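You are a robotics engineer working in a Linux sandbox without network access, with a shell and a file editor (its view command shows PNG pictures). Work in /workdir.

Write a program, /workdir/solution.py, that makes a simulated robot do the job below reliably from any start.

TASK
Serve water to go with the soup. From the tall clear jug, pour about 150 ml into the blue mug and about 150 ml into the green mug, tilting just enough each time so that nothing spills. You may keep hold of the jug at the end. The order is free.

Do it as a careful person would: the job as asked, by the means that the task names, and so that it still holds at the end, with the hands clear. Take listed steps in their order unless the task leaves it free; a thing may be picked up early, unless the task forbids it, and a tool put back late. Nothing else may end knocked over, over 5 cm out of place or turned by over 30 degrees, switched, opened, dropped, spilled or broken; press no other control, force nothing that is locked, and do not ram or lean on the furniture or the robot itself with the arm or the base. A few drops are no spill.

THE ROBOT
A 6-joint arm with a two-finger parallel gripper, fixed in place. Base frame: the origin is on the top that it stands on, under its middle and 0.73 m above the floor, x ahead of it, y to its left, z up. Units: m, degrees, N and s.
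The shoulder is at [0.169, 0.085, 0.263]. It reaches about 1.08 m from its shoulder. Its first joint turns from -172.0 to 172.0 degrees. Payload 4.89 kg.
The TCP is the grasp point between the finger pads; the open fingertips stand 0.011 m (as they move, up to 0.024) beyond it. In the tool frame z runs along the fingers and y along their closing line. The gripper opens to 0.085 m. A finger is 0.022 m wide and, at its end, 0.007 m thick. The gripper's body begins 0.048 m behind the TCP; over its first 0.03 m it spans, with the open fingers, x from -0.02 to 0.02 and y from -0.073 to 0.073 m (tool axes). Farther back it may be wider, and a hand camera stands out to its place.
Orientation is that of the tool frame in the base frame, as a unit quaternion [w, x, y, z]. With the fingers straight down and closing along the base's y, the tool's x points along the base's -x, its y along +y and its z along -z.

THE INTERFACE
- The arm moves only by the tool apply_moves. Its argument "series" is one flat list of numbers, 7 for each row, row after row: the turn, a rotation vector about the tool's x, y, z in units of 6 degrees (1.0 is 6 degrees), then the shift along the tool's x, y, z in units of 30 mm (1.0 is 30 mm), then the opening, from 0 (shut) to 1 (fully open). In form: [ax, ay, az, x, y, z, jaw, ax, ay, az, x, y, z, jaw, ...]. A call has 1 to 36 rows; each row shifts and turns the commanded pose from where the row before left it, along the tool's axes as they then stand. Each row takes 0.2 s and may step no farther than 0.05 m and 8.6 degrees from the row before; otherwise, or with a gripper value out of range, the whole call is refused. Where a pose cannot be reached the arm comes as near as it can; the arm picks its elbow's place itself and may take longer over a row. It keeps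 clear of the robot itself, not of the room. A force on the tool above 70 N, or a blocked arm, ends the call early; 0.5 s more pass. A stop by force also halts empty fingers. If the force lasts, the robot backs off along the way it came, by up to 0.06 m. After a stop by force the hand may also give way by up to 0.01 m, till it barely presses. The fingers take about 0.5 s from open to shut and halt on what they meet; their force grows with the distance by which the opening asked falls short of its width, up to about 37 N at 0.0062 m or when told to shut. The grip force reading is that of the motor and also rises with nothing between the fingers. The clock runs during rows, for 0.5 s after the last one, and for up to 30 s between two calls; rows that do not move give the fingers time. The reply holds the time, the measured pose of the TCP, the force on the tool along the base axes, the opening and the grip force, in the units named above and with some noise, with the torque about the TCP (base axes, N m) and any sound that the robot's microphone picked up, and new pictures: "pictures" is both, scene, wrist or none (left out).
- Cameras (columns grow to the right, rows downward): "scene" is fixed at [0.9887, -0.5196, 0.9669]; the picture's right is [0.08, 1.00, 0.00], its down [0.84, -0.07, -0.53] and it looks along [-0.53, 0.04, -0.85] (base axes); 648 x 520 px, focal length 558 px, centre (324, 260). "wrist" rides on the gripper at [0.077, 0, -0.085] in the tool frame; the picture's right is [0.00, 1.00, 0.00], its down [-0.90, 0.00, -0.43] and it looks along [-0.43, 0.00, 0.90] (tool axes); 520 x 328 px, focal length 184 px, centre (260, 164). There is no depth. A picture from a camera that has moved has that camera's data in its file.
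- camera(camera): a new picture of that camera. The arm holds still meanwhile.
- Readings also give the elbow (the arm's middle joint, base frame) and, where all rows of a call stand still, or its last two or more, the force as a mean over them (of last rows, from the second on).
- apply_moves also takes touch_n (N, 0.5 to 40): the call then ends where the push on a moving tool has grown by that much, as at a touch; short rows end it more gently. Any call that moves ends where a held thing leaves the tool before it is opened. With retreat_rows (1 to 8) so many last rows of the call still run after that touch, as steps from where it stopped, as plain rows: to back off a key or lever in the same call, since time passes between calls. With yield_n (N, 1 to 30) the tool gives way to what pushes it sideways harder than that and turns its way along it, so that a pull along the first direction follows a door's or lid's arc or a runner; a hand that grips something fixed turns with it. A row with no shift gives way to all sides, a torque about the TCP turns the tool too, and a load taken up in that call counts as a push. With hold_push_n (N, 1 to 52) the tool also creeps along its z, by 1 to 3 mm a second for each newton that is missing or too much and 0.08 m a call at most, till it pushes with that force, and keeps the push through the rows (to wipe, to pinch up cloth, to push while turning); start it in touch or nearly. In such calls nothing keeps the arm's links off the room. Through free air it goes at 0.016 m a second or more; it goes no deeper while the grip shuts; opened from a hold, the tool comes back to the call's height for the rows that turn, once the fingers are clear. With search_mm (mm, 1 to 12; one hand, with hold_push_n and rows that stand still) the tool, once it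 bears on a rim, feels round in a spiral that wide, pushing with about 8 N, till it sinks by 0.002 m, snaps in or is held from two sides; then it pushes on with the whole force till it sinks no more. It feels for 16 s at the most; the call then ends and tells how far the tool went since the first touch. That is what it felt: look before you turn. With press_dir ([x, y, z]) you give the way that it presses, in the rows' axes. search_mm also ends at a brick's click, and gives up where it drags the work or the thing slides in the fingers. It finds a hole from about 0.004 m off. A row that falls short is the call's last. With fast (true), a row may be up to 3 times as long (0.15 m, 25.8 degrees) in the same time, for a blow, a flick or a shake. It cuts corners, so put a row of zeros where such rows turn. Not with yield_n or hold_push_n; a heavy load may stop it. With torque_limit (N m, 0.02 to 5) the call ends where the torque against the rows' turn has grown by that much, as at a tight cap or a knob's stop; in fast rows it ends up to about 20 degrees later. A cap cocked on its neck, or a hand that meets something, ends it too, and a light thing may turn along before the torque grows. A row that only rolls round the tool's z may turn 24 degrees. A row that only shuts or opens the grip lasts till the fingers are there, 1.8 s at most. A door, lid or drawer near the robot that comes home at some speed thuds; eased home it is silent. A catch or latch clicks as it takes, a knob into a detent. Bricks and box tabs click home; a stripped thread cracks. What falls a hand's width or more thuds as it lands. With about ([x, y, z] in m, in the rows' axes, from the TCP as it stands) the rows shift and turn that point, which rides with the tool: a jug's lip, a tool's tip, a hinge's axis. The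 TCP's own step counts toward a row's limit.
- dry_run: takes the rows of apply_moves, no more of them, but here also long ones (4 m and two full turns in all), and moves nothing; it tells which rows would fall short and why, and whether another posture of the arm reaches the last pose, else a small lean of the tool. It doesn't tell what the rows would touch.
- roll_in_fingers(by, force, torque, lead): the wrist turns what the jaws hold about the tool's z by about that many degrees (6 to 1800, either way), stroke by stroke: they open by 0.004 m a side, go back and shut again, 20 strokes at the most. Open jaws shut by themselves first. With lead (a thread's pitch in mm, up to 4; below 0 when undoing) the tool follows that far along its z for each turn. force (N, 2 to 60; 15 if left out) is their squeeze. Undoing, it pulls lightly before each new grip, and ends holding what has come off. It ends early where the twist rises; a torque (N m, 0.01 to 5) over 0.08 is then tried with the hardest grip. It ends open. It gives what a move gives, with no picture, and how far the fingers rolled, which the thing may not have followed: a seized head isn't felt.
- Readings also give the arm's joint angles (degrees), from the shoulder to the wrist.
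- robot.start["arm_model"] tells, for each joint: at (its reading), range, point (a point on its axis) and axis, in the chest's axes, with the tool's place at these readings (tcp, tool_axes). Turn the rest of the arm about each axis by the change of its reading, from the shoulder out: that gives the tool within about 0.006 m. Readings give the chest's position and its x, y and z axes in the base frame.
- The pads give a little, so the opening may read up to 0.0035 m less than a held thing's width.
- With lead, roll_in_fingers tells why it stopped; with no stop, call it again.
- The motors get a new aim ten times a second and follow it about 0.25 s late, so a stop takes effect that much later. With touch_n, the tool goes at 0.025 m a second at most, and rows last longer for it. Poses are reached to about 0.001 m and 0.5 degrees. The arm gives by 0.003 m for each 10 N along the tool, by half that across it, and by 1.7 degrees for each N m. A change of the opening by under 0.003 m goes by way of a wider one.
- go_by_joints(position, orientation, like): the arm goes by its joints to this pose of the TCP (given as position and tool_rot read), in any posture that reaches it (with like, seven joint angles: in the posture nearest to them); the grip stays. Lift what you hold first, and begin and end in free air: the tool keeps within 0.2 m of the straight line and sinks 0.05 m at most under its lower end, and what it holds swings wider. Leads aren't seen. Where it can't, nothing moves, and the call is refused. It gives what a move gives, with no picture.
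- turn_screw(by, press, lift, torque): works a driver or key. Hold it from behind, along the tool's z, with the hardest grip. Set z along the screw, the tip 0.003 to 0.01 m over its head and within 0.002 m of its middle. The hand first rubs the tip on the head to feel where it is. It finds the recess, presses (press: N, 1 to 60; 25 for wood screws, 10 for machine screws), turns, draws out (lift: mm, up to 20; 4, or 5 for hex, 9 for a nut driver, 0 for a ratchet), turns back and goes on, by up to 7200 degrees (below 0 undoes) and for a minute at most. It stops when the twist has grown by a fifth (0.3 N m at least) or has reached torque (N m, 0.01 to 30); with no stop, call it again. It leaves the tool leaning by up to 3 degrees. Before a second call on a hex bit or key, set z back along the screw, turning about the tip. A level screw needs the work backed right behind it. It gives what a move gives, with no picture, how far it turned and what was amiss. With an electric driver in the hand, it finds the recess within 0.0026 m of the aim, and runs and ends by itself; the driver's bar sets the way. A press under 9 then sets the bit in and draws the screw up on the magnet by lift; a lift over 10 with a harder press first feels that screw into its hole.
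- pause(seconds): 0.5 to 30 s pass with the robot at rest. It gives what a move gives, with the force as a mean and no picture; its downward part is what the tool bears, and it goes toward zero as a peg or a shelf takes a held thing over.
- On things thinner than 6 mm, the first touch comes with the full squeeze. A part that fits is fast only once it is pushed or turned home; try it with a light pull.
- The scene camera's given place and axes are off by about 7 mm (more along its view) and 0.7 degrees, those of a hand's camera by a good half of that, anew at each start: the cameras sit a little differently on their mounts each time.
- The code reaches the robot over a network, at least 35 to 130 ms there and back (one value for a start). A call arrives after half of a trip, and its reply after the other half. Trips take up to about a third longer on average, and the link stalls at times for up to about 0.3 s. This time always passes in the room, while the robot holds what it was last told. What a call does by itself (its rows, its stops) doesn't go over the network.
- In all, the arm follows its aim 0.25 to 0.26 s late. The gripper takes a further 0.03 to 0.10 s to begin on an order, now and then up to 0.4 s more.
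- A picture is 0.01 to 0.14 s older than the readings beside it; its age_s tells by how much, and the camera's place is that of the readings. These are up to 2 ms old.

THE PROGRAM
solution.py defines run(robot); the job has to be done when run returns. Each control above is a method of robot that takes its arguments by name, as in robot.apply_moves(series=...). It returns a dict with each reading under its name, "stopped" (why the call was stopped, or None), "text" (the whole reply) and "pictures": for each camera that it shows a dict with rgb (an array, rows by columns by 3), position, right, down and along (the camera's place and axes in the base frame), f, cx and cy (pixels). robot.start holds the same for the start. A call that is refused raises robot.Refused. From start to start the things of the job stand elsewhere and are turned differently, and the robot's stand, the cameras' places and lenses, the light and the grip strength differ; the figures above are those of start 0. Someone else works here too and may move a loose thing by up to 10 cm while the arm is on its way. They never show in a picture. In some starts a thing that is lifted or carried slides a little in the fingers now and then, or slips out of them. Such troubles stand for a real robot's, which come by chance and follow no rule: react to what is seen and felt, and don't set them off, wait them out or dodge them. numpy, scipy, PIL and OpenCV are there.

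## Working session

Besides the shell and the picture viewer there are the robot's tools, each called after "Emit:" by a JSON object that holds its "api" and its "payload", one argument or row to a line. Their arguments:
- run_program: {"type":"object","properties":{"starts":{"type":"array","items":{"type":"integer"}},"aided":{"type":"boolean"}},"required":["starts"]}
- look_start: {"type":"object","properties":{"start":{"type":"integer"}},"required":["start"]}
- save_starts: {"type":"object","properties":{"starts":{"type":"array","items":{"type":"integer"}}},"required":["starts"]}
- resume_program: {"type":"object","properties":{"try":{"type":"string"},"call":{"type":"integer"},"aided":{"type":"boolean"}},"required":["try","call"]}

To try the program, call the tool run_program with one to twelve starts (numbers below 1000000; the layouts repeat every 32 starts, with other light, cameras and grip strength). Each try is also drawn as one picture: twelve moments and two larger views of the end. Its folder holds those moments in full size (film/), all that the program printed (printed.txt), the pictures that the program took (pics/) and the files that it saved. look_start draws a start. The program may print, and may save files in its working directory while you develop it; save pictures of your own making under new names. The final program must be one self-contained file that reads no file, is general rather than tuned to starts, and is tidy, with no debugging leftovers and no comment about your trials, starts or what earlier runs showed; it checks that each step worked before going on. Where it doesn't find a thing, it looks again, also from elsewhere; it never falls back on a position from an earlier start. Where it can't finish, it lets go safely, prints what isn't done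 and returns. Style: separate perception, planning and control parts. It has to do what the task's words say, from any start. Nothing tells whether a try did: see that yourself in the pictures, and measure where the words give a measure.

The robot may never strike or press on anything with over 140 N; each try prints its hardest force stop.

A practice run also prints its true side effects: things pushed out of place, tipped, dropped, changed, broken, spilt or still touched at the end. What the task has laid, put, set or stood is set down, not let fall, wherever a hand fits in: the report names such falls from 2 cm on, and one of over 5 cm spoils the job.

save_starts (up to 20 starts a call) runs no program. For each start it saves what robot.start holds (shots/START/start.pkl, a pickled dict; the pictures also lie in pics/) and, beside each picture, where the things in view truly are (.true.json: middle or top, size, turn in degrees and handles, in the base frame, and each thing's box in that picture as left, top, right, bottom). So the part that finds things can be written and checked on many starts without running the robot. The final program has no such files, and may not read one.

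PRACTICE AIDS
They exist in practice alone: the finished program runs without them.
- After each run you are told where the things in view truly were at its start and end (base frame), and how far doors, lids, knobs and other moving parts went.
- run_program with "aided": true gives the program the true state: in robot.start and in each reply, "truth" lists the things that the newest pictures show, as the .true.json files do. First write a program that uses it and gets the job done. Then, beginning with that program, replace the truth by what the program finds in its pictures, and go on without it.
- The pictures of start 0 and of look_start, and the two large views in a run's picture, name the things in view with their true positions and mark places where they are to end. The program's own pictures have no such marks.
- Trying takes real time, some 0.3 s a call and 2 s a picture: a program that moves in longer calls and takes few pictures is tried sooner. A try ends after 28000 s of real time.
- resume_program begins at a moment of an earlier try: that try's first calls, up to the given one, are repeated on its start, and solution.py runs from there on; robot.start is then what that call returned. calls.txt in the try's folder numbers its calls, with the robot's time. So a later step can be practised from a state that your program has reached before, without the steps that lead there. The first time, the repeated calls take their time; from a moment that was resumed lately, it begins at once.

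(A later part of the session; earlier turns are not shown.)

Emit:
{"api": "run_program", "payload": {
  "starts": [1003,1036,1101,1138,1207,1244,1309,1346,1415,1452,1517,1554]
}}

```text
start 1003: the program ran to its end; ended at 511 s after 165 calls; force stops 0; side effects: none; picture: runs/023_start1003/film.png
truly, at the start (base frame, m): water jug middle [0.786, -0.704, 0.105], turned 41.0 degrees; mug middle [0.688, -0.557, 0.048], turned -49.0 degrees; mug middle [0.508, -0.373, 0.048], turned -139.0 degrees; marrow piece middle [0.069, -0.541, 0.094], turned 135.0 degrees; marrow piece middle [0.085, -0.579, 0.094], turned 135.0 degrees; soup spoon middle [0.21, -0.557, 0.038], turned 132.0 degrees; bread slice middle [0.103, -0.473, 0.039]; bread slice middle [0.126, -0.505, 0.03]; marrow piece middle [0.09, -0.602, 0.093], turned 135.0 degrees; green pepper piece middle [0.069, -0.586, 0.094], turned 135.0 degrees; soup bowl middle [0.23, -0.575, 0.028], turned 135.0 degrees; tomato piece middle [0.041, -0.556, 0.091], turned 135.0 degrees; marrow piece middle [0.023, -0.529, 0.093], turned 135.0 degrees; bread plate middle [0.12, -0.467, 0.019], turned 135.0 degrees; marrow piece middle [0.014, -0.511, 0.094], turned 135.0 degrees; tomato piece middle [0.045, -0.587, 0.095], turned 135.0 degrees
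truly, at the end (base frame, m): water jug middle [0.402, -0.329, 0.105], turned 15.0 degrees; mug middle [0.688, -0.557, 0.048], turned -49.0 degrees; mug middle [0.508, -0.373, 0.048], turned -139.0 degrees
153 154

start 1036: the program ran to its end; ended at 691 s after 236 calls; force stops 0; side effects: none; picture: runs/023_start1036/film.png
truly, at the start (base frame, m): water jug middle [0.66, -0.612, 0.105], turned -81.0 degrees; mug middle [0.364, -0.688, 0.048], turned -32.0 degrees; mug middle [0.313, -0.249, 0.048], turned -122.0 degrees; marrow piece middle [0.05, -0.614, 0.094], turned 135.0 degrees; marrow piece middle [0.054, -0.637, 0.093], turned 135.0 degrees; marrow piece middle [0.034, -0.577, 0.094], turned 135.0 degrees; green pepper piece middle [0.034, -0.622, 0.094], turned 135.0 degrees; marrow piece middle [0.017, -0.559, 0.094], turned 135.0 degrees; tomato piece middle [0.01, -0.622, 0.095], turned 135.0 degrees; marrow piece middle [0.032, -0.669, 0.092], turned 135.0 degrees; tomato piece middle [0.006, -0.592, 0.091], turned 135.0 degrees; marrow piece middle [-0.012, -0.564, 0.093], turned 135.0 degrees; onion piece middle [0.003, -0.673, 0.093], turned 135.0 degrees; marrow piece middle [0.012, -0.697, 0.095], turned 135.0 degrees; marrow piece middle [-0.022, -0.546, 0.094], turned 135.0 degrees; bottle cap middle [0.006, -0.78, 0.137], turned 132.0 degrees
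truly, at the end (base frame, m): water jug middle [0.414, -0.366, 0.105], turned 16.0 degrees; mug middle [0.364, -0.688, 0.048], turned -32.0 degrees; mug middle [0.313, -0.249, 0.048], turned -122.0 degrees
148 149

start 1101: the program ran to its end; ended at 523 s after 160 calls; force stops 0; side effects: none; picture: runs/023_start1101/film.png
truly, at the start (base frame, m): water jug middle [0.582, -0.671, 0.105], turned 40.0 degrees; mug middle [0.448, -0.514, 0.048], turned 27.0 degrees; mug middle [0.551, -0.411, 0.048], turned -121.0 degrees; marrow piece middle [0.085, -0.579, 0.094], turned 135.0 degrees; marrow piece middle [0.09, -0.602, 0.093], turned 135.0 degrees; marrow piece middle [0.069, -0.541, 0.094], turned 135.0 degrees; green pepper piece middle [0.069, -0.586, 0.094], turned 135.0 degrees; marrow piece middle [0.052, -0.524, 0.094], turned 135.0 degrees; marrow piece middle [0.068, -0.633, 0.092], turned 135.0 degrees; tomato piece middle [0.045, -0.587, 0.095], turned 135.0 degrees; tomato piece middle [0.041, -0.556, 0.091], turned 135.0 degrees; soup spoon middle [0.21, -0.557, 0.038], turned 132.0 degrees; marrow piece middle [0.048, -0.661, 0.095], turned 135.0 degrees; marrow piece middle [0.023, -0.529, 0.093], turned 135.0 degrees; bottle cap middle [0.041, -0.745, 0.137], turned 132.0 degrees; onion piece middle [0.038, -0.638, 0.093], turned 135.0 degrees
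truly, at the end (base frame, m): water jug middle [0.439, -0.344, 0.105], turned 33.0 degrees; mug middle [0.448, -0.514, 0.048], turned 27.0 degrees; mug middle [0.551, -0.411, 0.048], turned -121.0 degrees
137 145

start 1138: the program ran to its end; ended at 491 s after 153 calls; force stops 0; side effects: none; picture: runs/023_start1138/film.png
truly, at the start (base frame, m): water jug middle [0.641, -0.594, 0.105], turned -31.0 degrees; mug middle [0.423, -0.428, 0.048], turned 107.0 degrees; mug middle [0.17, -0.287, 0.048], turned -148.0 degrees; marrow piece middle [0.047, -0.594, 0.094], turned 135.0 degrees; marrow piece middle [0.05, -0.614, 0.094], turned 135.0 degrees; marrow piece middle [0.034, -0.577, 0.094], turned 135.0 degrees; marrow piece middle [0.054, -0.637, 0.093], turned 135.0 degrees; green pepper piece middle [0.034, -0.622, 0.094], turned 135.0 degrees; marrow piece middle [0.017, -0.559, 0.094], turned 135.0 degrees; cabbage piece middle [0.024, -0.653, 0.096], turned 135.0 degrees; tomato piece middle [0.006, -0.592, 0.091], turned 135.0 degrees; tomato piece middle [0.01, -0.622, 0.095], turned 135.0 degrees; marrow piece middle [0.032, -0.669, 0.092], turned 135.0 degrees; soup spoon middle [0.175, -0.592, 0.038], turned 132.0 degrees; onion piece middle [0.003, -0.673, 0.093], turned 135.0 degrees; soup bowl middle [0.195, -0.61, 0.028], turned 135.0 degrees
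truly, at the end (base frame, m): water jug middle [0.626, -0.638, 0.105], turned -91.0 degrees; mug middle [0.423, -0.428, 0.048], turned 107.0 degrees; mug middle [0.17, -0.287, 0.048], turned -148.0 degrees; tumbler middle [0.544, -0.898, 0.046], turned 135.0 degrees; tumbler middle [0.424, -0.849, 0.046], turned 135.0 degrees
153 153

start 1207: the program ran to its end; ended at 462 s after 148 calls; force stops 0; side effects: none; picture: runs/023_start1207/film.png
truly, at the start (base frame, m): water jug middle [0.432, -0.701, 0.105], turned 139.0 degrees; mug middle [0.542, -0.508, 0.048], turned -92.0 degrees; mug middle [0.423, -0.394, 0.048], turned -124.0 degrees
truly, at the end (base frame, m): water jug middle [0.661, -0.629, 0.105], turned 30.0 degrees; mug middle [0.542, -0.508, 0.048], turned -92.0 degrees; mug middle [0.423, -0.394, 0.048], turned -124.0 degrees
159 145

start 1244: the program ran to its end; ended at 514 s after 152 calls; force stops 0; side effects: none; picture: runs/023_start1244/film.png
truly, at the start (base frame, m): water jug middle [0.64, -0.494, 0.105], turned -59.0 degrees; mug middle [0.505, -0.638, 0.048], turned 124.0 degrees; mug middle [0.282, -0.239, 0.048], turned 57.0 degrees; marrow piece middle [0.05, -0.544, 0.094], turned 135.0 degrees; marrow piece middle [0.047, -0.523, 0.094], turned 135.0 degrees; marrow piece middle [0.054, -0.567, 0.093], turned 135.0 degrees; green pepper piece middle [0.034, -0.551, 0.094], turned 135.0 degrees; marrow piece middle [0.034, -0.506, 0.094], turned 135.0 degrees; marrow piece middle [0.032, -0.598, 0.092], turned 135.0 degrees; tomato piece middle [0.01, -0.552, 0.095], turned 135.0 degrees; marrow piece middle [0.017, -0.488, 0.094], turned 135.0 degrees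; tomato piece middle [0.006, -0.521, 0.091], turned 135.0 degrees; bottle cap middle [0.006, -0.709, 0.137], turned 132.0 degrees; marrow piece middle [0.012, -0.626, 0.095], turned 135.0 degrees; onion piece middle [0.003, -0.602, 0.093], turned 135.0 degrees; marrow piece middle [-0.012, -0.493, 0.093], turned 135.0 degrees
truly, at the end (base frame, m): water jug middle [0.408, -0.312, 0.105], turned 30.0 degrees; mug middle [0.505, -0.638, 0.048], turned 124.0 degrees
149 162

start 1309: the program ran to its end; ended at 499 s after 156 calls; force stops 0; side effects: none; picture: runs/023_start1309/film.png
truly, at the start (base frame, m): water jug middle [0.58, -0.634, 0.105], turned 27.0 degrees; mug middle [0.568, -0.409, 0.048], turned 40.0 degrees; mug middle [0.396, -0.477, 0.048], turned 86.0 degrees; soup spoon middle [0.21, -0.557, 0.038], turned 132.0 degrees; soup bowl middle [0.23, -0.575, 0.028], turned 135.0 degrees; marrow piece middle [0.068, -0.633, 0.092], turned 135.0 degrees; bread slice middle [0.126, -0.505, 0.03]; tomato piece middle [0.041, -0.556, 0.091], turned 135.0 degrees; bread slice middle [0.103, -0.473, 0.039]; marrow piece middle [0.023, -0.529, 0.093], turned 135.0 degrees; bread plate middle [0.12, -0.467, 0.019], turned 135.0 degrees; onion piece middle [0.038, -0.638, 0.093], turned 135.0 degrees; bottle cap middle [0.041, -0.745, 0.137], turned 132.0 degrees; tomato piece middle [0.014, -0.612, 0.09], turned 135.0 degrees; bread slice middle [0.071, -0.457, 0.029]; tomato piece middle [-0.006, -0.558, 0.092], turned 135.0 degrees
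truly, at the end (base frame, m): water jug middle [0.657, -0.539, 0.105], turned 17.0 degrees; mug middle [0.568, -0.409, 0.048], turned 40.0 degrees; mug middle [0.396, -0.477, 0.048], turned 86.0 degrees
155 146

start 1346: the program ran to its end; ended at 1338 s after 386 calls; force stops 0; side effects: none; picture: runs/023_start1346/film.png
truly, at the start (base frame, m): water jug middle [0.641, -0.669, 0.105], turned 50.0 degrees; mug middle [0.311, -0.444, 0.048], turned -54.0 degrees; mug middle [0.18, -0.273, 0.048], turned -25.0 degrees
truly, at the end (base frame, m): water jug middle [0.529, -0.552, 0.105], turned -62.0 degrees; mug middle [0.18, -0.273, 0.048], turned -25.0 degrees
143 138

start 1415: the program ran to its end; ended at 438 s after 124 calls; force stops 0; side effects: none; picture: runs/023_start1415/film.png
truly, at the start (base frame, m): water jug middle [0.433, -0.663, 0.105], turned 56.0 degrees; mug middle [0.537, -0.424, 0.048], turned -99.0 degrees; mug middle [0.405, -0.251, 0.048], turned 44.0 degrees; marrow piece middle [0.117, -0.594, 0.094], turned 135.0 degrees; marrow piece middle [0.105, -0.577, 0.094], turned 135.0 degrees; marrow piece middle [0.121, -0.614, 0.094], turned 135.0 degrees; marrow piece middle [0.125, -0.637, 0.093], turned 135.0 degrees; green pepper piece middle [0.104, -0.622, 0.094], turned 135.0 degrees; soup spoon middle [0.246, -0.592, 0.038], turned 132.0 degrees; tomato piece middle [0.077, -0.592, 0.091], turned 135.0 degrees; bread slice middle [0.138, -0.508, 0.039]; marrow piece middle [0.059, -0.564, 0.093], turned 135.0 degrees; soup bowl middle [0.265, -0.61, 0.028], turned 135.0 degrees; bread slice middle [0.162, -0.541, 0.03]; tomato piece middle [0.081, -0.622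, 0.095], turned 135.0 degrees; marrow piece middle [0.049, -0.546, 0.094], turned 135.0 degrees
truly, at the end (base frame, m): water jug middle [0.656, -0.533, 0.105], turned 31.0 degrees; mug middle [0.537, -0.424, 0.048], turned -99.0 degrees; mug middle [0.405, -0.251, 0.048], turned 44.0 degrees
151 161

start 1452: the program ran to its end; ended at 539 s after 156 calls; force stops 0; side effects: none; picture: runs/023_start1452/film.png
truly, at the start (base frame, m): water jug middle [0.66, -0.612, 0.105], turned -81.0 degrees; mug middle [0.364, -0.688, 0.048], turned -32.0 degrees; mug middle [0.313, -0.249, 0.048], turned -122.0 degrees
truly, at the end (base frame, m): water jug middle [0.458, -0.566, 0.105], turned -135.0 degrees; mug middle [0.364, -0.688, 0.048], turned -32.0 degrees; mug middle [0.313, -0.249, 0.048], turned -122.0 degrees; soup bowl middle [0.195, -0.61, 0.028], turned 135.0 degrees; soup spoon middle [0.175, -0.592, 0.038], turned 132.0 degrees; tumbler middle [0.424, -0.849, 0.046], turned 135.0 degrees; bread slice middle [0.091, -0.541, 0.03]
137 151

start 1517: the program ran to its end; ended at 696 s after 227 calls; force stops 0; side effects: none; picture: runs/023_start1517/film.png
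truly, at the start (base frame, m): water jug middle [0.582, -0.671, 0.105], turned 40.0 degrees; mug middle [0.448, -0.514, 0.048], turned 27.0 degrees; mug middle [0.551, -0.411, 0.048], turned -121.0 degrees
truly, at the end (base frame, m): water jug middle [0.424, -0.337, 0.105], turned 32.0 degrees; mug middle [0.448, -0.514, 0.048], turned 27.0 degrees; mug middle [0.551, -0.411, 0.048], turned -121.0 degrees
156 144

start 1554: the program ran to its end; ended at 481 s after 145 calls; force stops 0; side effects: none; picture: runs/023_start1554/film.png
truly, at the start (base frame, m): water jug middle [0.641, -0.594, 0.105], turned -31.0 degrees; mug middle [0.423, -0.428, 0.048], turned 107.0 degrees; mug middle [0.17, -0.287, 0.048], turned -148.0 degrees; soup spoon middle [0.175, -0.592, 0.038], turned 132.0 degrees
truly, at the end (base frame, m): water jug middle [0.394, -0.59, 0.105], turned 178.0 degrees; mug middle [0.423, -0.428, 0.048], turned 107.0 degrees; mug middle [0.17, -0.287, 0.048], turned -148.0 degrees; soup spoon middle [0.175, -0.592, 0.038], turned 132.0 degrees; soup bowl middle [0.195, -0.61, 0.028], turned 135.0 degrees; bread slice middle [0.091, -0.541, 0.03]; bread slice middle [0.067, -0.508, 0.039]; marrow piece middle [0.032, -0.669, 0.092], turned 135.0 degrees; tomato piece middle [0.006, -0.592, 0.091], turned 135.0 degrees; tomato piece middle [0.01, -0.622, 0.095], turned 135.0 degrees; bread plate middle [0.085, -0.503, 0.019], turned 135.0 degrees; onion piece middle [0.003, -0.673, 0.093], turned 135.0 degrees
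154 156
```

```bash
cd /workdir; ls; ls runs | tail -30; wc -l src/*.py; cat dev/make.sh
```

```text
dev
pics
runs
shots
solution.py
src
start0
v
019_start166
019_start169
019_start174
019_start183
020_start320
020_start321
020_start322
020_start328
020_start332
020_start333
020_start335
020_start336
020_start338
020_start341
020_start342
020_start347
021_start342
022_start342
023_start1003
023_start1036
023_start1101
023_start1138
023_start1207
023_start1244
023_start1309
023_start1346
023_start1415
023_start1452
023_start1517
023_start1554
  282 src/10_geometry.py
  177 src/20_camera.py
  163 src/22_things.py
   65 src/23_hold.py
  128 src/24_world.py
  436 src/30_planning.py
   96 src/40_control.py
  345 src/50_job.py
 1692 total
cd /workdir; cat src/*.py > solution.py
if [ "$1" != final ]; then echo "TRUE_HOLD=${1:-False}" >> solution.py; cat dev/tail.py >> solution.py; fi
python -c "import ast;ast.parse(open('solution.py').read())"
```

```bash
cd /workdir; cat runs/023_start1346/out.txt | cut -c1-220 | head -200
```

```text
#0 t=0 real=0 survey
#26 t=43 real=116 look_closely
#31 t=61 real=156 take G0
#39 t=82 real=198 lift Lift(G0,0.50)
#44 t=97 real=246 fill blue
#44 t=97 real=246 come_over blue
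#47 t=127 real=312 trickle blue 20.00
#68 t=228 real=2193 fill green
#68 t=228 real=2193 come_over green
#73 t=269 real=2297 trickle green 210.00
Starting again, as a mug has been moved.
#95 t=374 real=3294 let_go
#95 t=374 real=3294 set_down
   stopped: stopped in row 15: the force on the tool changed by as much as was asked; the commanded pose now lies on the row's line,
#103 t=403 real=3348 stand_up
#127 t=441 real=3401 look_closely
#132 t=451 real=3419 take G1
#140 t=474 real=3452 lift Lift(G1,0.00)
#145 t=489 real=3474 fill green
#145 t=489 real=3474 come_over green
#150 t=533 real=3534 trickle green 40.00
Starting again, as the jug is swinging back in the fingers.
#176 t=667 real=4060 let_go
#176 t=667 real=4060 set_down
   stopped: stopped in row 17: the force on the tool changed by as much as was asked; the commanded pose now lies on the row's line,
#185 t=707 real=4105 stand_up
#211 t=748 real=4138 look_closely
#216 t=760 real=4148 take G1
#224 t=783 real=4167 lift Lift(G1,0.50)
#229 t=798 real=4182 fill green
#229 t=798 real=4182 come_over green
Starting again, as the handle has slid too far in the fingers.
#234 t=841 real=4220 let_go
#234 t=841 real=4220 set_down
   stopped: stopped in row 15: the force on the tool changed by as much as was asked; the commanded pose now lies on the row's line,
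#242 t=874 real=4262 stand_up
#270 t=917 real=4301 look_closely
#275 t=926 real=4312 take G2
#283 t=945 real=4328 shove Shove(G2,10.00,0.00)
#285 t=949 real=4331 let_go
#285 t=949 real=4331 stand_up
#293 t=962 real=4341 look_closely
#298 t=972 real=4350 take G1
#306 t=993 real=4368 lift Lift(G1,0.50)
#311 t=1007 real=4384 fill green
#311 t=1007 real=4384 come_over green
#315 t=1041 real=4413 trickle green 40.00
#350 t=1264 real=5082 let_go
#350 t=1264 real=5082 set_down
   stopped: stopped in row 15: the force on the tool changed by as much as was asked; the commanded pose now lies on the row's line,
#358 t=1296 real=5118 stand_up
The blue mug has had 143 ml.
The green mug has had 138 ml.
```

```bash
cd /workdir; cat src/50_job.py
```

```text
# ======================================================================================================
# The job
# ======================================================================================================

class GiveUp(Exception):
    """The job can't be finished."""


class Job:
    TOLERANCE = 14.0        # ml
    WEIGHING = 20.0         # s
    RUN_ON = 12.0           # ml; the tilting stops this far short of the portion, as the water runs on
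    LEVER = 0.0225          # the torque that the fingers bear for each newton of their squeeze
    SURVEYS = ((13, -13), (30, 10, -10, -30))       # directions of the strips of table that are looked at

    def __init__(self, robot):
        self.arm = Arm(robot)
        self.eyes = Eyes(self.arm.model)
        self.served = dict.fromkeys(COLOURS, 0.0)
        self.grip = None        # while the hand is down at the jug
        self.hold = None        # the tool in the jug's frame, while the fingers are shut on it
        self.aloft = False      # the jug is off the table
        self.weight = None      # the jug's: the mean of the weighings since water last left it
        self.weighings = []
        self.last_filled = None
        self.fresh_squeeze = None
        self.new_grips_left = 4
        self.map_is_stale = False
        self._planner = None

    @property
    def world(self):
        return self.eyes.world

    @property
    def planner(self):
        if self._planner is None or self._planner.world is not self.world:
            self._planner = Planner(self.arm.model, self.world)
        return self._planner

    @property
    def unserved(self):
        return [colour for colour in COLOURS if self.served[colour] < PORTION - self.TOLERANCE]

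    @property
    def held_jug(self):
        return self.arm.aim @ np.linalg.inv(self.hold)

    def serve(self):
        self.survey()
        for _ in range(16):
            step = self.choose_step()
            try:
                self.take(step.grip)
                if isinstance(step, Shove):
                    self.shove(step)
                else:
                    self.lift(step)
                    while self.unserved:
                        self.fill(self.planner.first_mug(self.unserved, self.arm.aim, self.hold))
            except Trouble as trouble:
                print(f"Starting again, as {trouble}.")
            self.let_go()
            if not self.unserved:
                return
            self.look_again()
        raise GiveUp("too many steps have failed")

    def choose_step(self):
        step = self.planner.next_step(self.unserved)
        if step is None:
            self.survey(self.SURVEYS[1:])
            step = self.planner.next_step(self.unserved)
        if step is None:
            raise GiveUp("there is no room to take the jug")
        return step

    # ---- looking ----

    def look_from(self, poses):
        replies = []
        for pose in poses:
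            try:
                self.arm.jump(pose, HANGING)
            except Trouble:
                continue
            replies.append(self.arm.look("wrist"))
        return replies

    def survey(self, surveys=SURVEYS):
        """Maps the table, from more and more sides until all is found, and looks closely at the jug."""
        middle = self.eyes.glance(self.arm.look("scene"))
        for aside in surveys:
            poses = [pose for angle in aside
                     for pose in survey_poses(self.arm.model, bearing(middle - self.arm.model.shoulder) + angle)]
            missing = self.eyes.map(self.look_from(poses) + [self.arm.look("scene")], middle)
            if not missing and self.look_closely():
                self.map_is_stale = False
                return
        raise GiveUp(f"{' and '.join(missing) or 'the jug'} can't be found")

    def look_closely(self):
        """Places the jug exactly, following it if it turns out to stand elsewhere; False if it isn't seen."""
        for _ in range(3):
            before = self.world.jug[:3, 3]
            replies = self.look_from(close_looks(self.arm.model, before)) + [self.arm.look("scene")]
            self.eyes.follow_mugs(replies[-1])
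            if not self.eyes.place_jug(*replies):
                return False
            if np.linalg.norm(self.world.jug[:3, 3] - before) < 0.04:
                break
        return True

    def look_again(self):
        if self.map_is_stale or not self.look_closely():
            self.survey()

    # ---- handling the jug ----

    def take(self, grip):
        """Comes down to the jug, making sure that nothing has been moved meanwhile, and shuts on it."""
        arm, stand = self.arm, self.world.jug
        ready = self.planner.ready_pose(stand, grip)
        overhead = self.planner.overhead_pose(ready, grip)
        arm.jump(overhead, grip.branch)
        arm.jaw = grip.opening
        arm.glide(along([overhead, ready], (0, 1), 0.3))
        self.grip = grip
        for goal in (ready, stand @ grip.pose):
            reply = arm.look()
            if self.eyes.jug_has_moved(reply):
                raise Trouble("the jug has been moved")
            if self.eyes.follow_mugs(reply)[1] and self.planner.reach_cost(stand, grip) == np.inf:
                raise Trouble("a mug has been moved into the hand's way")
            if not arm.feel(goal, push=5.0):
                raise Trouble("the hand has touched something on its way to the jug")
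        arm.set_jaw(grip.opening - 0.2, 1)
        arm.set_jaw(0.0, 5)
        if abs(arm.gap - grip.gap) > 0.005 or np.linalg.norm(arm.force) > 12:
            raise Trouble("the fingers have not shut on the jug as they should")
        self.hold, self.fresh_squeeze = grip.pose, arm.squeeze

    def check_grip(self):
        if self.arm.gap < self.grip.gap / 3:
            self.hold, self.aloft = None, False
            raise Trouble("the jug has slipped out of the fingers")

    def move_jug(self, jugs, **pace):
        self.arm.glide(jugs @ self.hold, check=self.check_grip, **pace)

    def shove(self, step):
        stand, side = self.world.jug, step.grip.side
        self.move_jug(tipped(stand, np.linspace(0, SHOVE_TILT, 3), side=side), speed=0.03)
        stretches = int(max(abs(step.swing) / 25, step.pull / 0.05)) + 1
        for shares in np.linspace(np.arange(stretches), np.arange(stretches) + 1, 6).T / stretches:
            stands = shoved(stand, shares * step.swing, shares * step.pull, side)
            self.move_jug(tipped(stands, SHOVE_TILT, side=side), speed=0.04)
            self.eyes.world = replace(self.world, jug=stands[-1])
            if np.linalg.norm(self.arm.force) > 22:
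                raise Trouble("the jug has met something")

    def lift(self, step):
        stand = self.world.jug
        for tilts in np.linspace((0, LANDING_TILT / 2), (LANDING_TILT / 2, LANDING_TILT), 5).T:
            self.move_jug(tipped(stand, tilts, step.skid), speed=0.04, spin=9.0)
        self.aloft = True
        self.move_jug(raised(stand, np.linspace(0, 1, 11), step.skid), speed=0.06, spin=9.0)
        if self.arm.load(1.0) < Jug.EMPTY_WEIGHT:
            raise Trouble("the hand doesn't bear the jug's weight")
        self.look_at_hold()

    def look_at_hold(self, seconds=0.4):
        """Finds how the jug now lies in the fingers; returns the mugs that are seen and those that have moved."""
        reply = self.arm.look(seconds=seconds)
        self.check_grip()
        self.hold = self.eyes.hold(reply, self.grip, self.hold, -self.arm.force[2])
        return self.eyes.follow_mugs(reply)

    def carry_to(self, tool):
        way, _ = self.planner.transfer(self.arm.aim, tool, self.hold)
        if way is None:
            raise Trouble("there is no room to carry the jug there")
        self.arm.glide(way, check=self.check_grip)

    def set_down(self):
        """Lowers the tilted jug at a free place until its front edge bears."""
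        arm = self.arm
        self.look_at_hold()
        for _ in range(3):
            stand = self.planner.set_down(arm.aim, self.grip, self.hold)
            if stand is None:
                raise GiveUp("there is no place to set the jug down")
            self.carry_to(levelled(raised(stand, 1.0), self.hold, HOOK_POINT))
            if not self.look_at_hold()[1]:
                break
        self.move_jug(raised(stand, np.linspace(1, 0.3, 7)), speed=0.05, spin=9.0)
        self.look_at_hold()
        self.move_jug(raised(stand, 0.2), speed=0.03, spin=9.0)
        if arm.feel(shift(-0.025 * Z) @ tipped(stand, LANDING_TILT) @ self.hold, push=4.0, step=0.002):
            raise GiveUp("the jug doesn't meet the table")
        self.aloft = False
        self.eyes.world = replace(self.world, jug=stand)

    def stand_up(self):
        """Rolls the jug back from the edge of its foot until the table bears all of it."""
        arm, jug, side = self.arm, self.held_jug, self.grip.side
        tilt = tilt_of(jug)
        stand = jug @ np.linalg.inv(tipped(np.eye(4), tilt, side=side))
        stops = np.linspace(tilt, 0, int(tilt / 7) + 2)
        for start, end in zip(stops, stops[1:]):
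            self.move_jug(tipped(stand, np.linspace(start, end, 4), side=side), speed=0.04, spin=9.0)
            load = arm.load(0.5)
            if end > 0 and load < 2.0:
                stand = shift(0.00015 * (3.0 - load) * Z) @ stand
        for _ in range(6):
            if abs(load) < 2.0:
                break
            arm.glide(shift(-np.clip(0.0003 * load, -0.002, 0.002) * Z) @ arm.aim)
            load = arm.load(0.5)
        self.eyes.world = replace(self.world, jug=standing(*stand[:2, 3], bearing(stand[:3, 0])))

    def let_go(self):
        """From whatever state: stands the jug up, opens the fingers and takes the hand up out of the way."""
        arm, grip = self.arm, self.grip
        if grip is None:
            return
        for step, needed in ((self.set_down, lambda: self.aloft), (self.stand_up, lambda: self.hold is not None)):
            try:
                if needed():
                    step()
            except Trouble as trouble:
                if self.aloft:
                    raise GiveUp(str(trouble)) from None
                print(f"Letting go early, as {trouble}.")
        if arm.gap > grip.gap / 3 and arm.jaw < grip.opening:
            for opening in (grip.gap / 0.085 + 0.05, grip.opening - 0.08):
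                arm.set_jaw(opening, 3)
        self.hold = self.grip = None
        ready = self.planner.ready_pose(self.world.jug, grip)
        back = np.clip((arm.aim[:3, 3] - ready[:3, 3]) @ arm.aim[:3, 2], 0.0, 0.08) if arm.aim[2, 3] < 0.27 else 0.0
        out = arm.aim @ shift(-back * Z)
        arm.glide(out, speed=0.05)
        arm.glide(self.planner.overhead_pose(out, grip))

    # ---- pouring ----

    def weigh(self):
        """Weighs the jug and puts what it has lost down to the mug that was last poured into."""
        self.weighings.append(self.arm.load(self.WEIGHING))
        before, self.weight = self.weight, np.mean(self.weighings)
        if self.last_filled:
            self.served[self.last_filled] += (before - self.weight) / NEWTONS_PER_ML

    def pour_to(self, mug, yaw, tilt, spin=9.0):
        """Tilts the jug about its lip over the mug."""
        tools = pouring_tools(mug, yaw, np.linspace(tilt_of(self.held_jug), tilt, 6)[1:], self.hold)
        self.arm.glide(tools, speed=0.06, spin=spin, check=self.check_grip)

    def check_firmness(self, volume):
        """Asks for a new grip if this one has become too weak to pour the jug down to this volume."""
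        needed = prying_torque(self.hold, volume) / self.arm.squeeze
        at_first = prying_torque(self.grip.pose, volume) / self.fresh_squeeze
        if self.new_grips_left and needed > max(self.LEVER, 1.15 * at_first):
            self.new_grips_left -= 1
            raise Trouble("the handle has slid too far in the fingers")

    def mug_is_in_place(self, colour):
        """Looks at the mug, from beside it if it is hidden here."""
        seen, moved = self.look_at_hold()
        if colour in seen:
            return not moved
        over = self.arm.aim
        for pose in self.planner.stand_offs(over, self.hold):
            self.carry_to(pose)
            seen, moved = self.look_at_hold()
            if moved:
                return False
            if colour in seen:
                self.carry_to(over)
                return not self.look_at_hold()[1]
        self.map_is_stale = True
        raise Trouble(f"the {colour} mug is not to be seen")

    def come_over(self, colour):
        """Brings the lip over the mug, weighs the jug and looks at the mug; returns the jug's heading."""
        for _ in range(4):
            yaw, _ = self.planner.heading_for(colour, self.arm.aim, self.hold)
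            if yaw is None:
                raise Trouble(f"there is no room to bring the jug to the {colour} mug")
            self.carry_to(pouring_tools(self.world.mugs[colour], yaw, CARRY_TILT, self.hold))
            self.weigh()
            if self.mug_is_in_place(colour):
                return yaw
        raise Trouble(f"the {colour} mug doesn't stay in its place")

    def trickle(self, colour, yaw):
        """Tilts the jug a little at a time until the mug's portion has left it."""
        mug, wanted, volume = self.world.mugs[colour], PORTION - self.served[colour], Jug.volume(self.weight)
        poured, step = 0.0, 0.0
        self.pour_to(mug, yaw, Jug.spilling_tilt(volume) - 4.5)
        for _ in range(40):
            if self.look_at_hold(0.4 if not step else 2.4 if wanted - poured > 70 else 7.0)[1]:
                raise Trouble("a mug has been moved")
            poured = volume - Jug.volume(-self.arm.force[2]) if step else 0.0
            if poured > max(wanted - self.RUN_ON, 16.0):
                return
            if abs(rotation_between(self.grip.pose, self.hold)[2]) > 16:
                raise Trouble("the jug is swinging back in the fingers")
            step = np.clip(0.55 * (wanted - poured) / Jug.ML_PER_DEGREE, 0.25, 1.3)
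            tilt = max(tilt_of(self.held_jug) + step, Jug.spilling_tilt(volume - poured) - 2.5)
            if tilt > 92.0:
                break
            self.pour_to(mug, yaw, tilt, spin=2.0)
        raise GiveUp("the jug gives no more water")

    def fill(self, colour):
        """Pours once into the mug and weighs what it has had; the caller tops it up if that is too little."""
        yaw = self.come_over(colour)
        if colour not in self.unserved:
            return
        self.check_firmness(Jug.volume(self.weight) - (PORTION - self.served[colour]))
        mug, self.last_filled, self.weighings = self.world.mugs[colour], colour, []
        try:
            self.trickle(colour, yaw)
        finally:
            if self.hold is not None:
                self.pour_to(mug, yaw, CARRY_TILT)
                self.weigh()
        self.look_at_hold()


def run(robot):
    job = Job(robot)
    try:
        job.serve()
    except (GiveUp, Trouble, robot.Refused) as reason:
        print(f"Stopping, as {reason}.")
        try:
            job.let_go()
        except (GiveUp, Trouble, robot.Refused) as reason:
            print(f"The jug could not be put down and left, as {reason}.")
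    for colour, amount in job.served.items():
        print(f"The {colour} mug has had {amount:.0f} ml" + (": not done." if colour in job.unserved else "."))
```

```bash
cd /workdir; for s in 1003 1036 1101 1138 1207 1244 1309 1415 1452 1517 1554; do echo == $s; grep -v "^#\|stopped: stopped in row" runs/023_start$s/out.txt | cut -c1-200; grep -c take runs/023_start$s/out.txt; done; ls runs/023_start1346 runs/023_start1346/film; cat runs/023_start1346/printed.txt | tail
```

```text
== 1003
The blue mug has had 153 ml.
The green mug has had 154 ml.
3
== 1036
The blue mug has had 148 ml.
The green mug has had 149 ml.
5
== 1101
The blue mug has had 137 ml.
The green mug has had 145 ml.
2
== 1138
The blue mug has had 153 ml.
The green mug has had 153 ml.
2
== 1207
The blue mug has had 159 ml.
The green mug has had 145 ml.
2
== 1244
The blue mug has had 149 ml.
The green mug has had 162 ml.
2
== 1309
The blue mug has had 155 ml.
The green mug has had 146 ml.
2
== 1415
The blue mug has had 151 ml.
The green mug has had 161 ml.
1
== 1452
The blue mug has had 137 ml.
The green mug has had 151 ml.
2
== 1517
Starting again, as the jug is swinging back in the fingers.
The blue mug has had 156 ml.
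The green mug has had 144 ml.
4
== 1554
The blue mug has had 154 ml.
The green mug has had 156 ml.
2
runs/023_start1346:
calls.txt
film
film.png
log.pkl
out.txt
pics
printed.txt
solution.py
world.pkl

runs/023_start1346/film:
00_0s.png
01_227s.png
02_441s.png
03_615s.png
04_798s.png
05_933s.png
06_1041s.png
07_1108s.png
08_1159s.png
09_1209s.png
10_1264s.png
11_1338s.png
143 138
```

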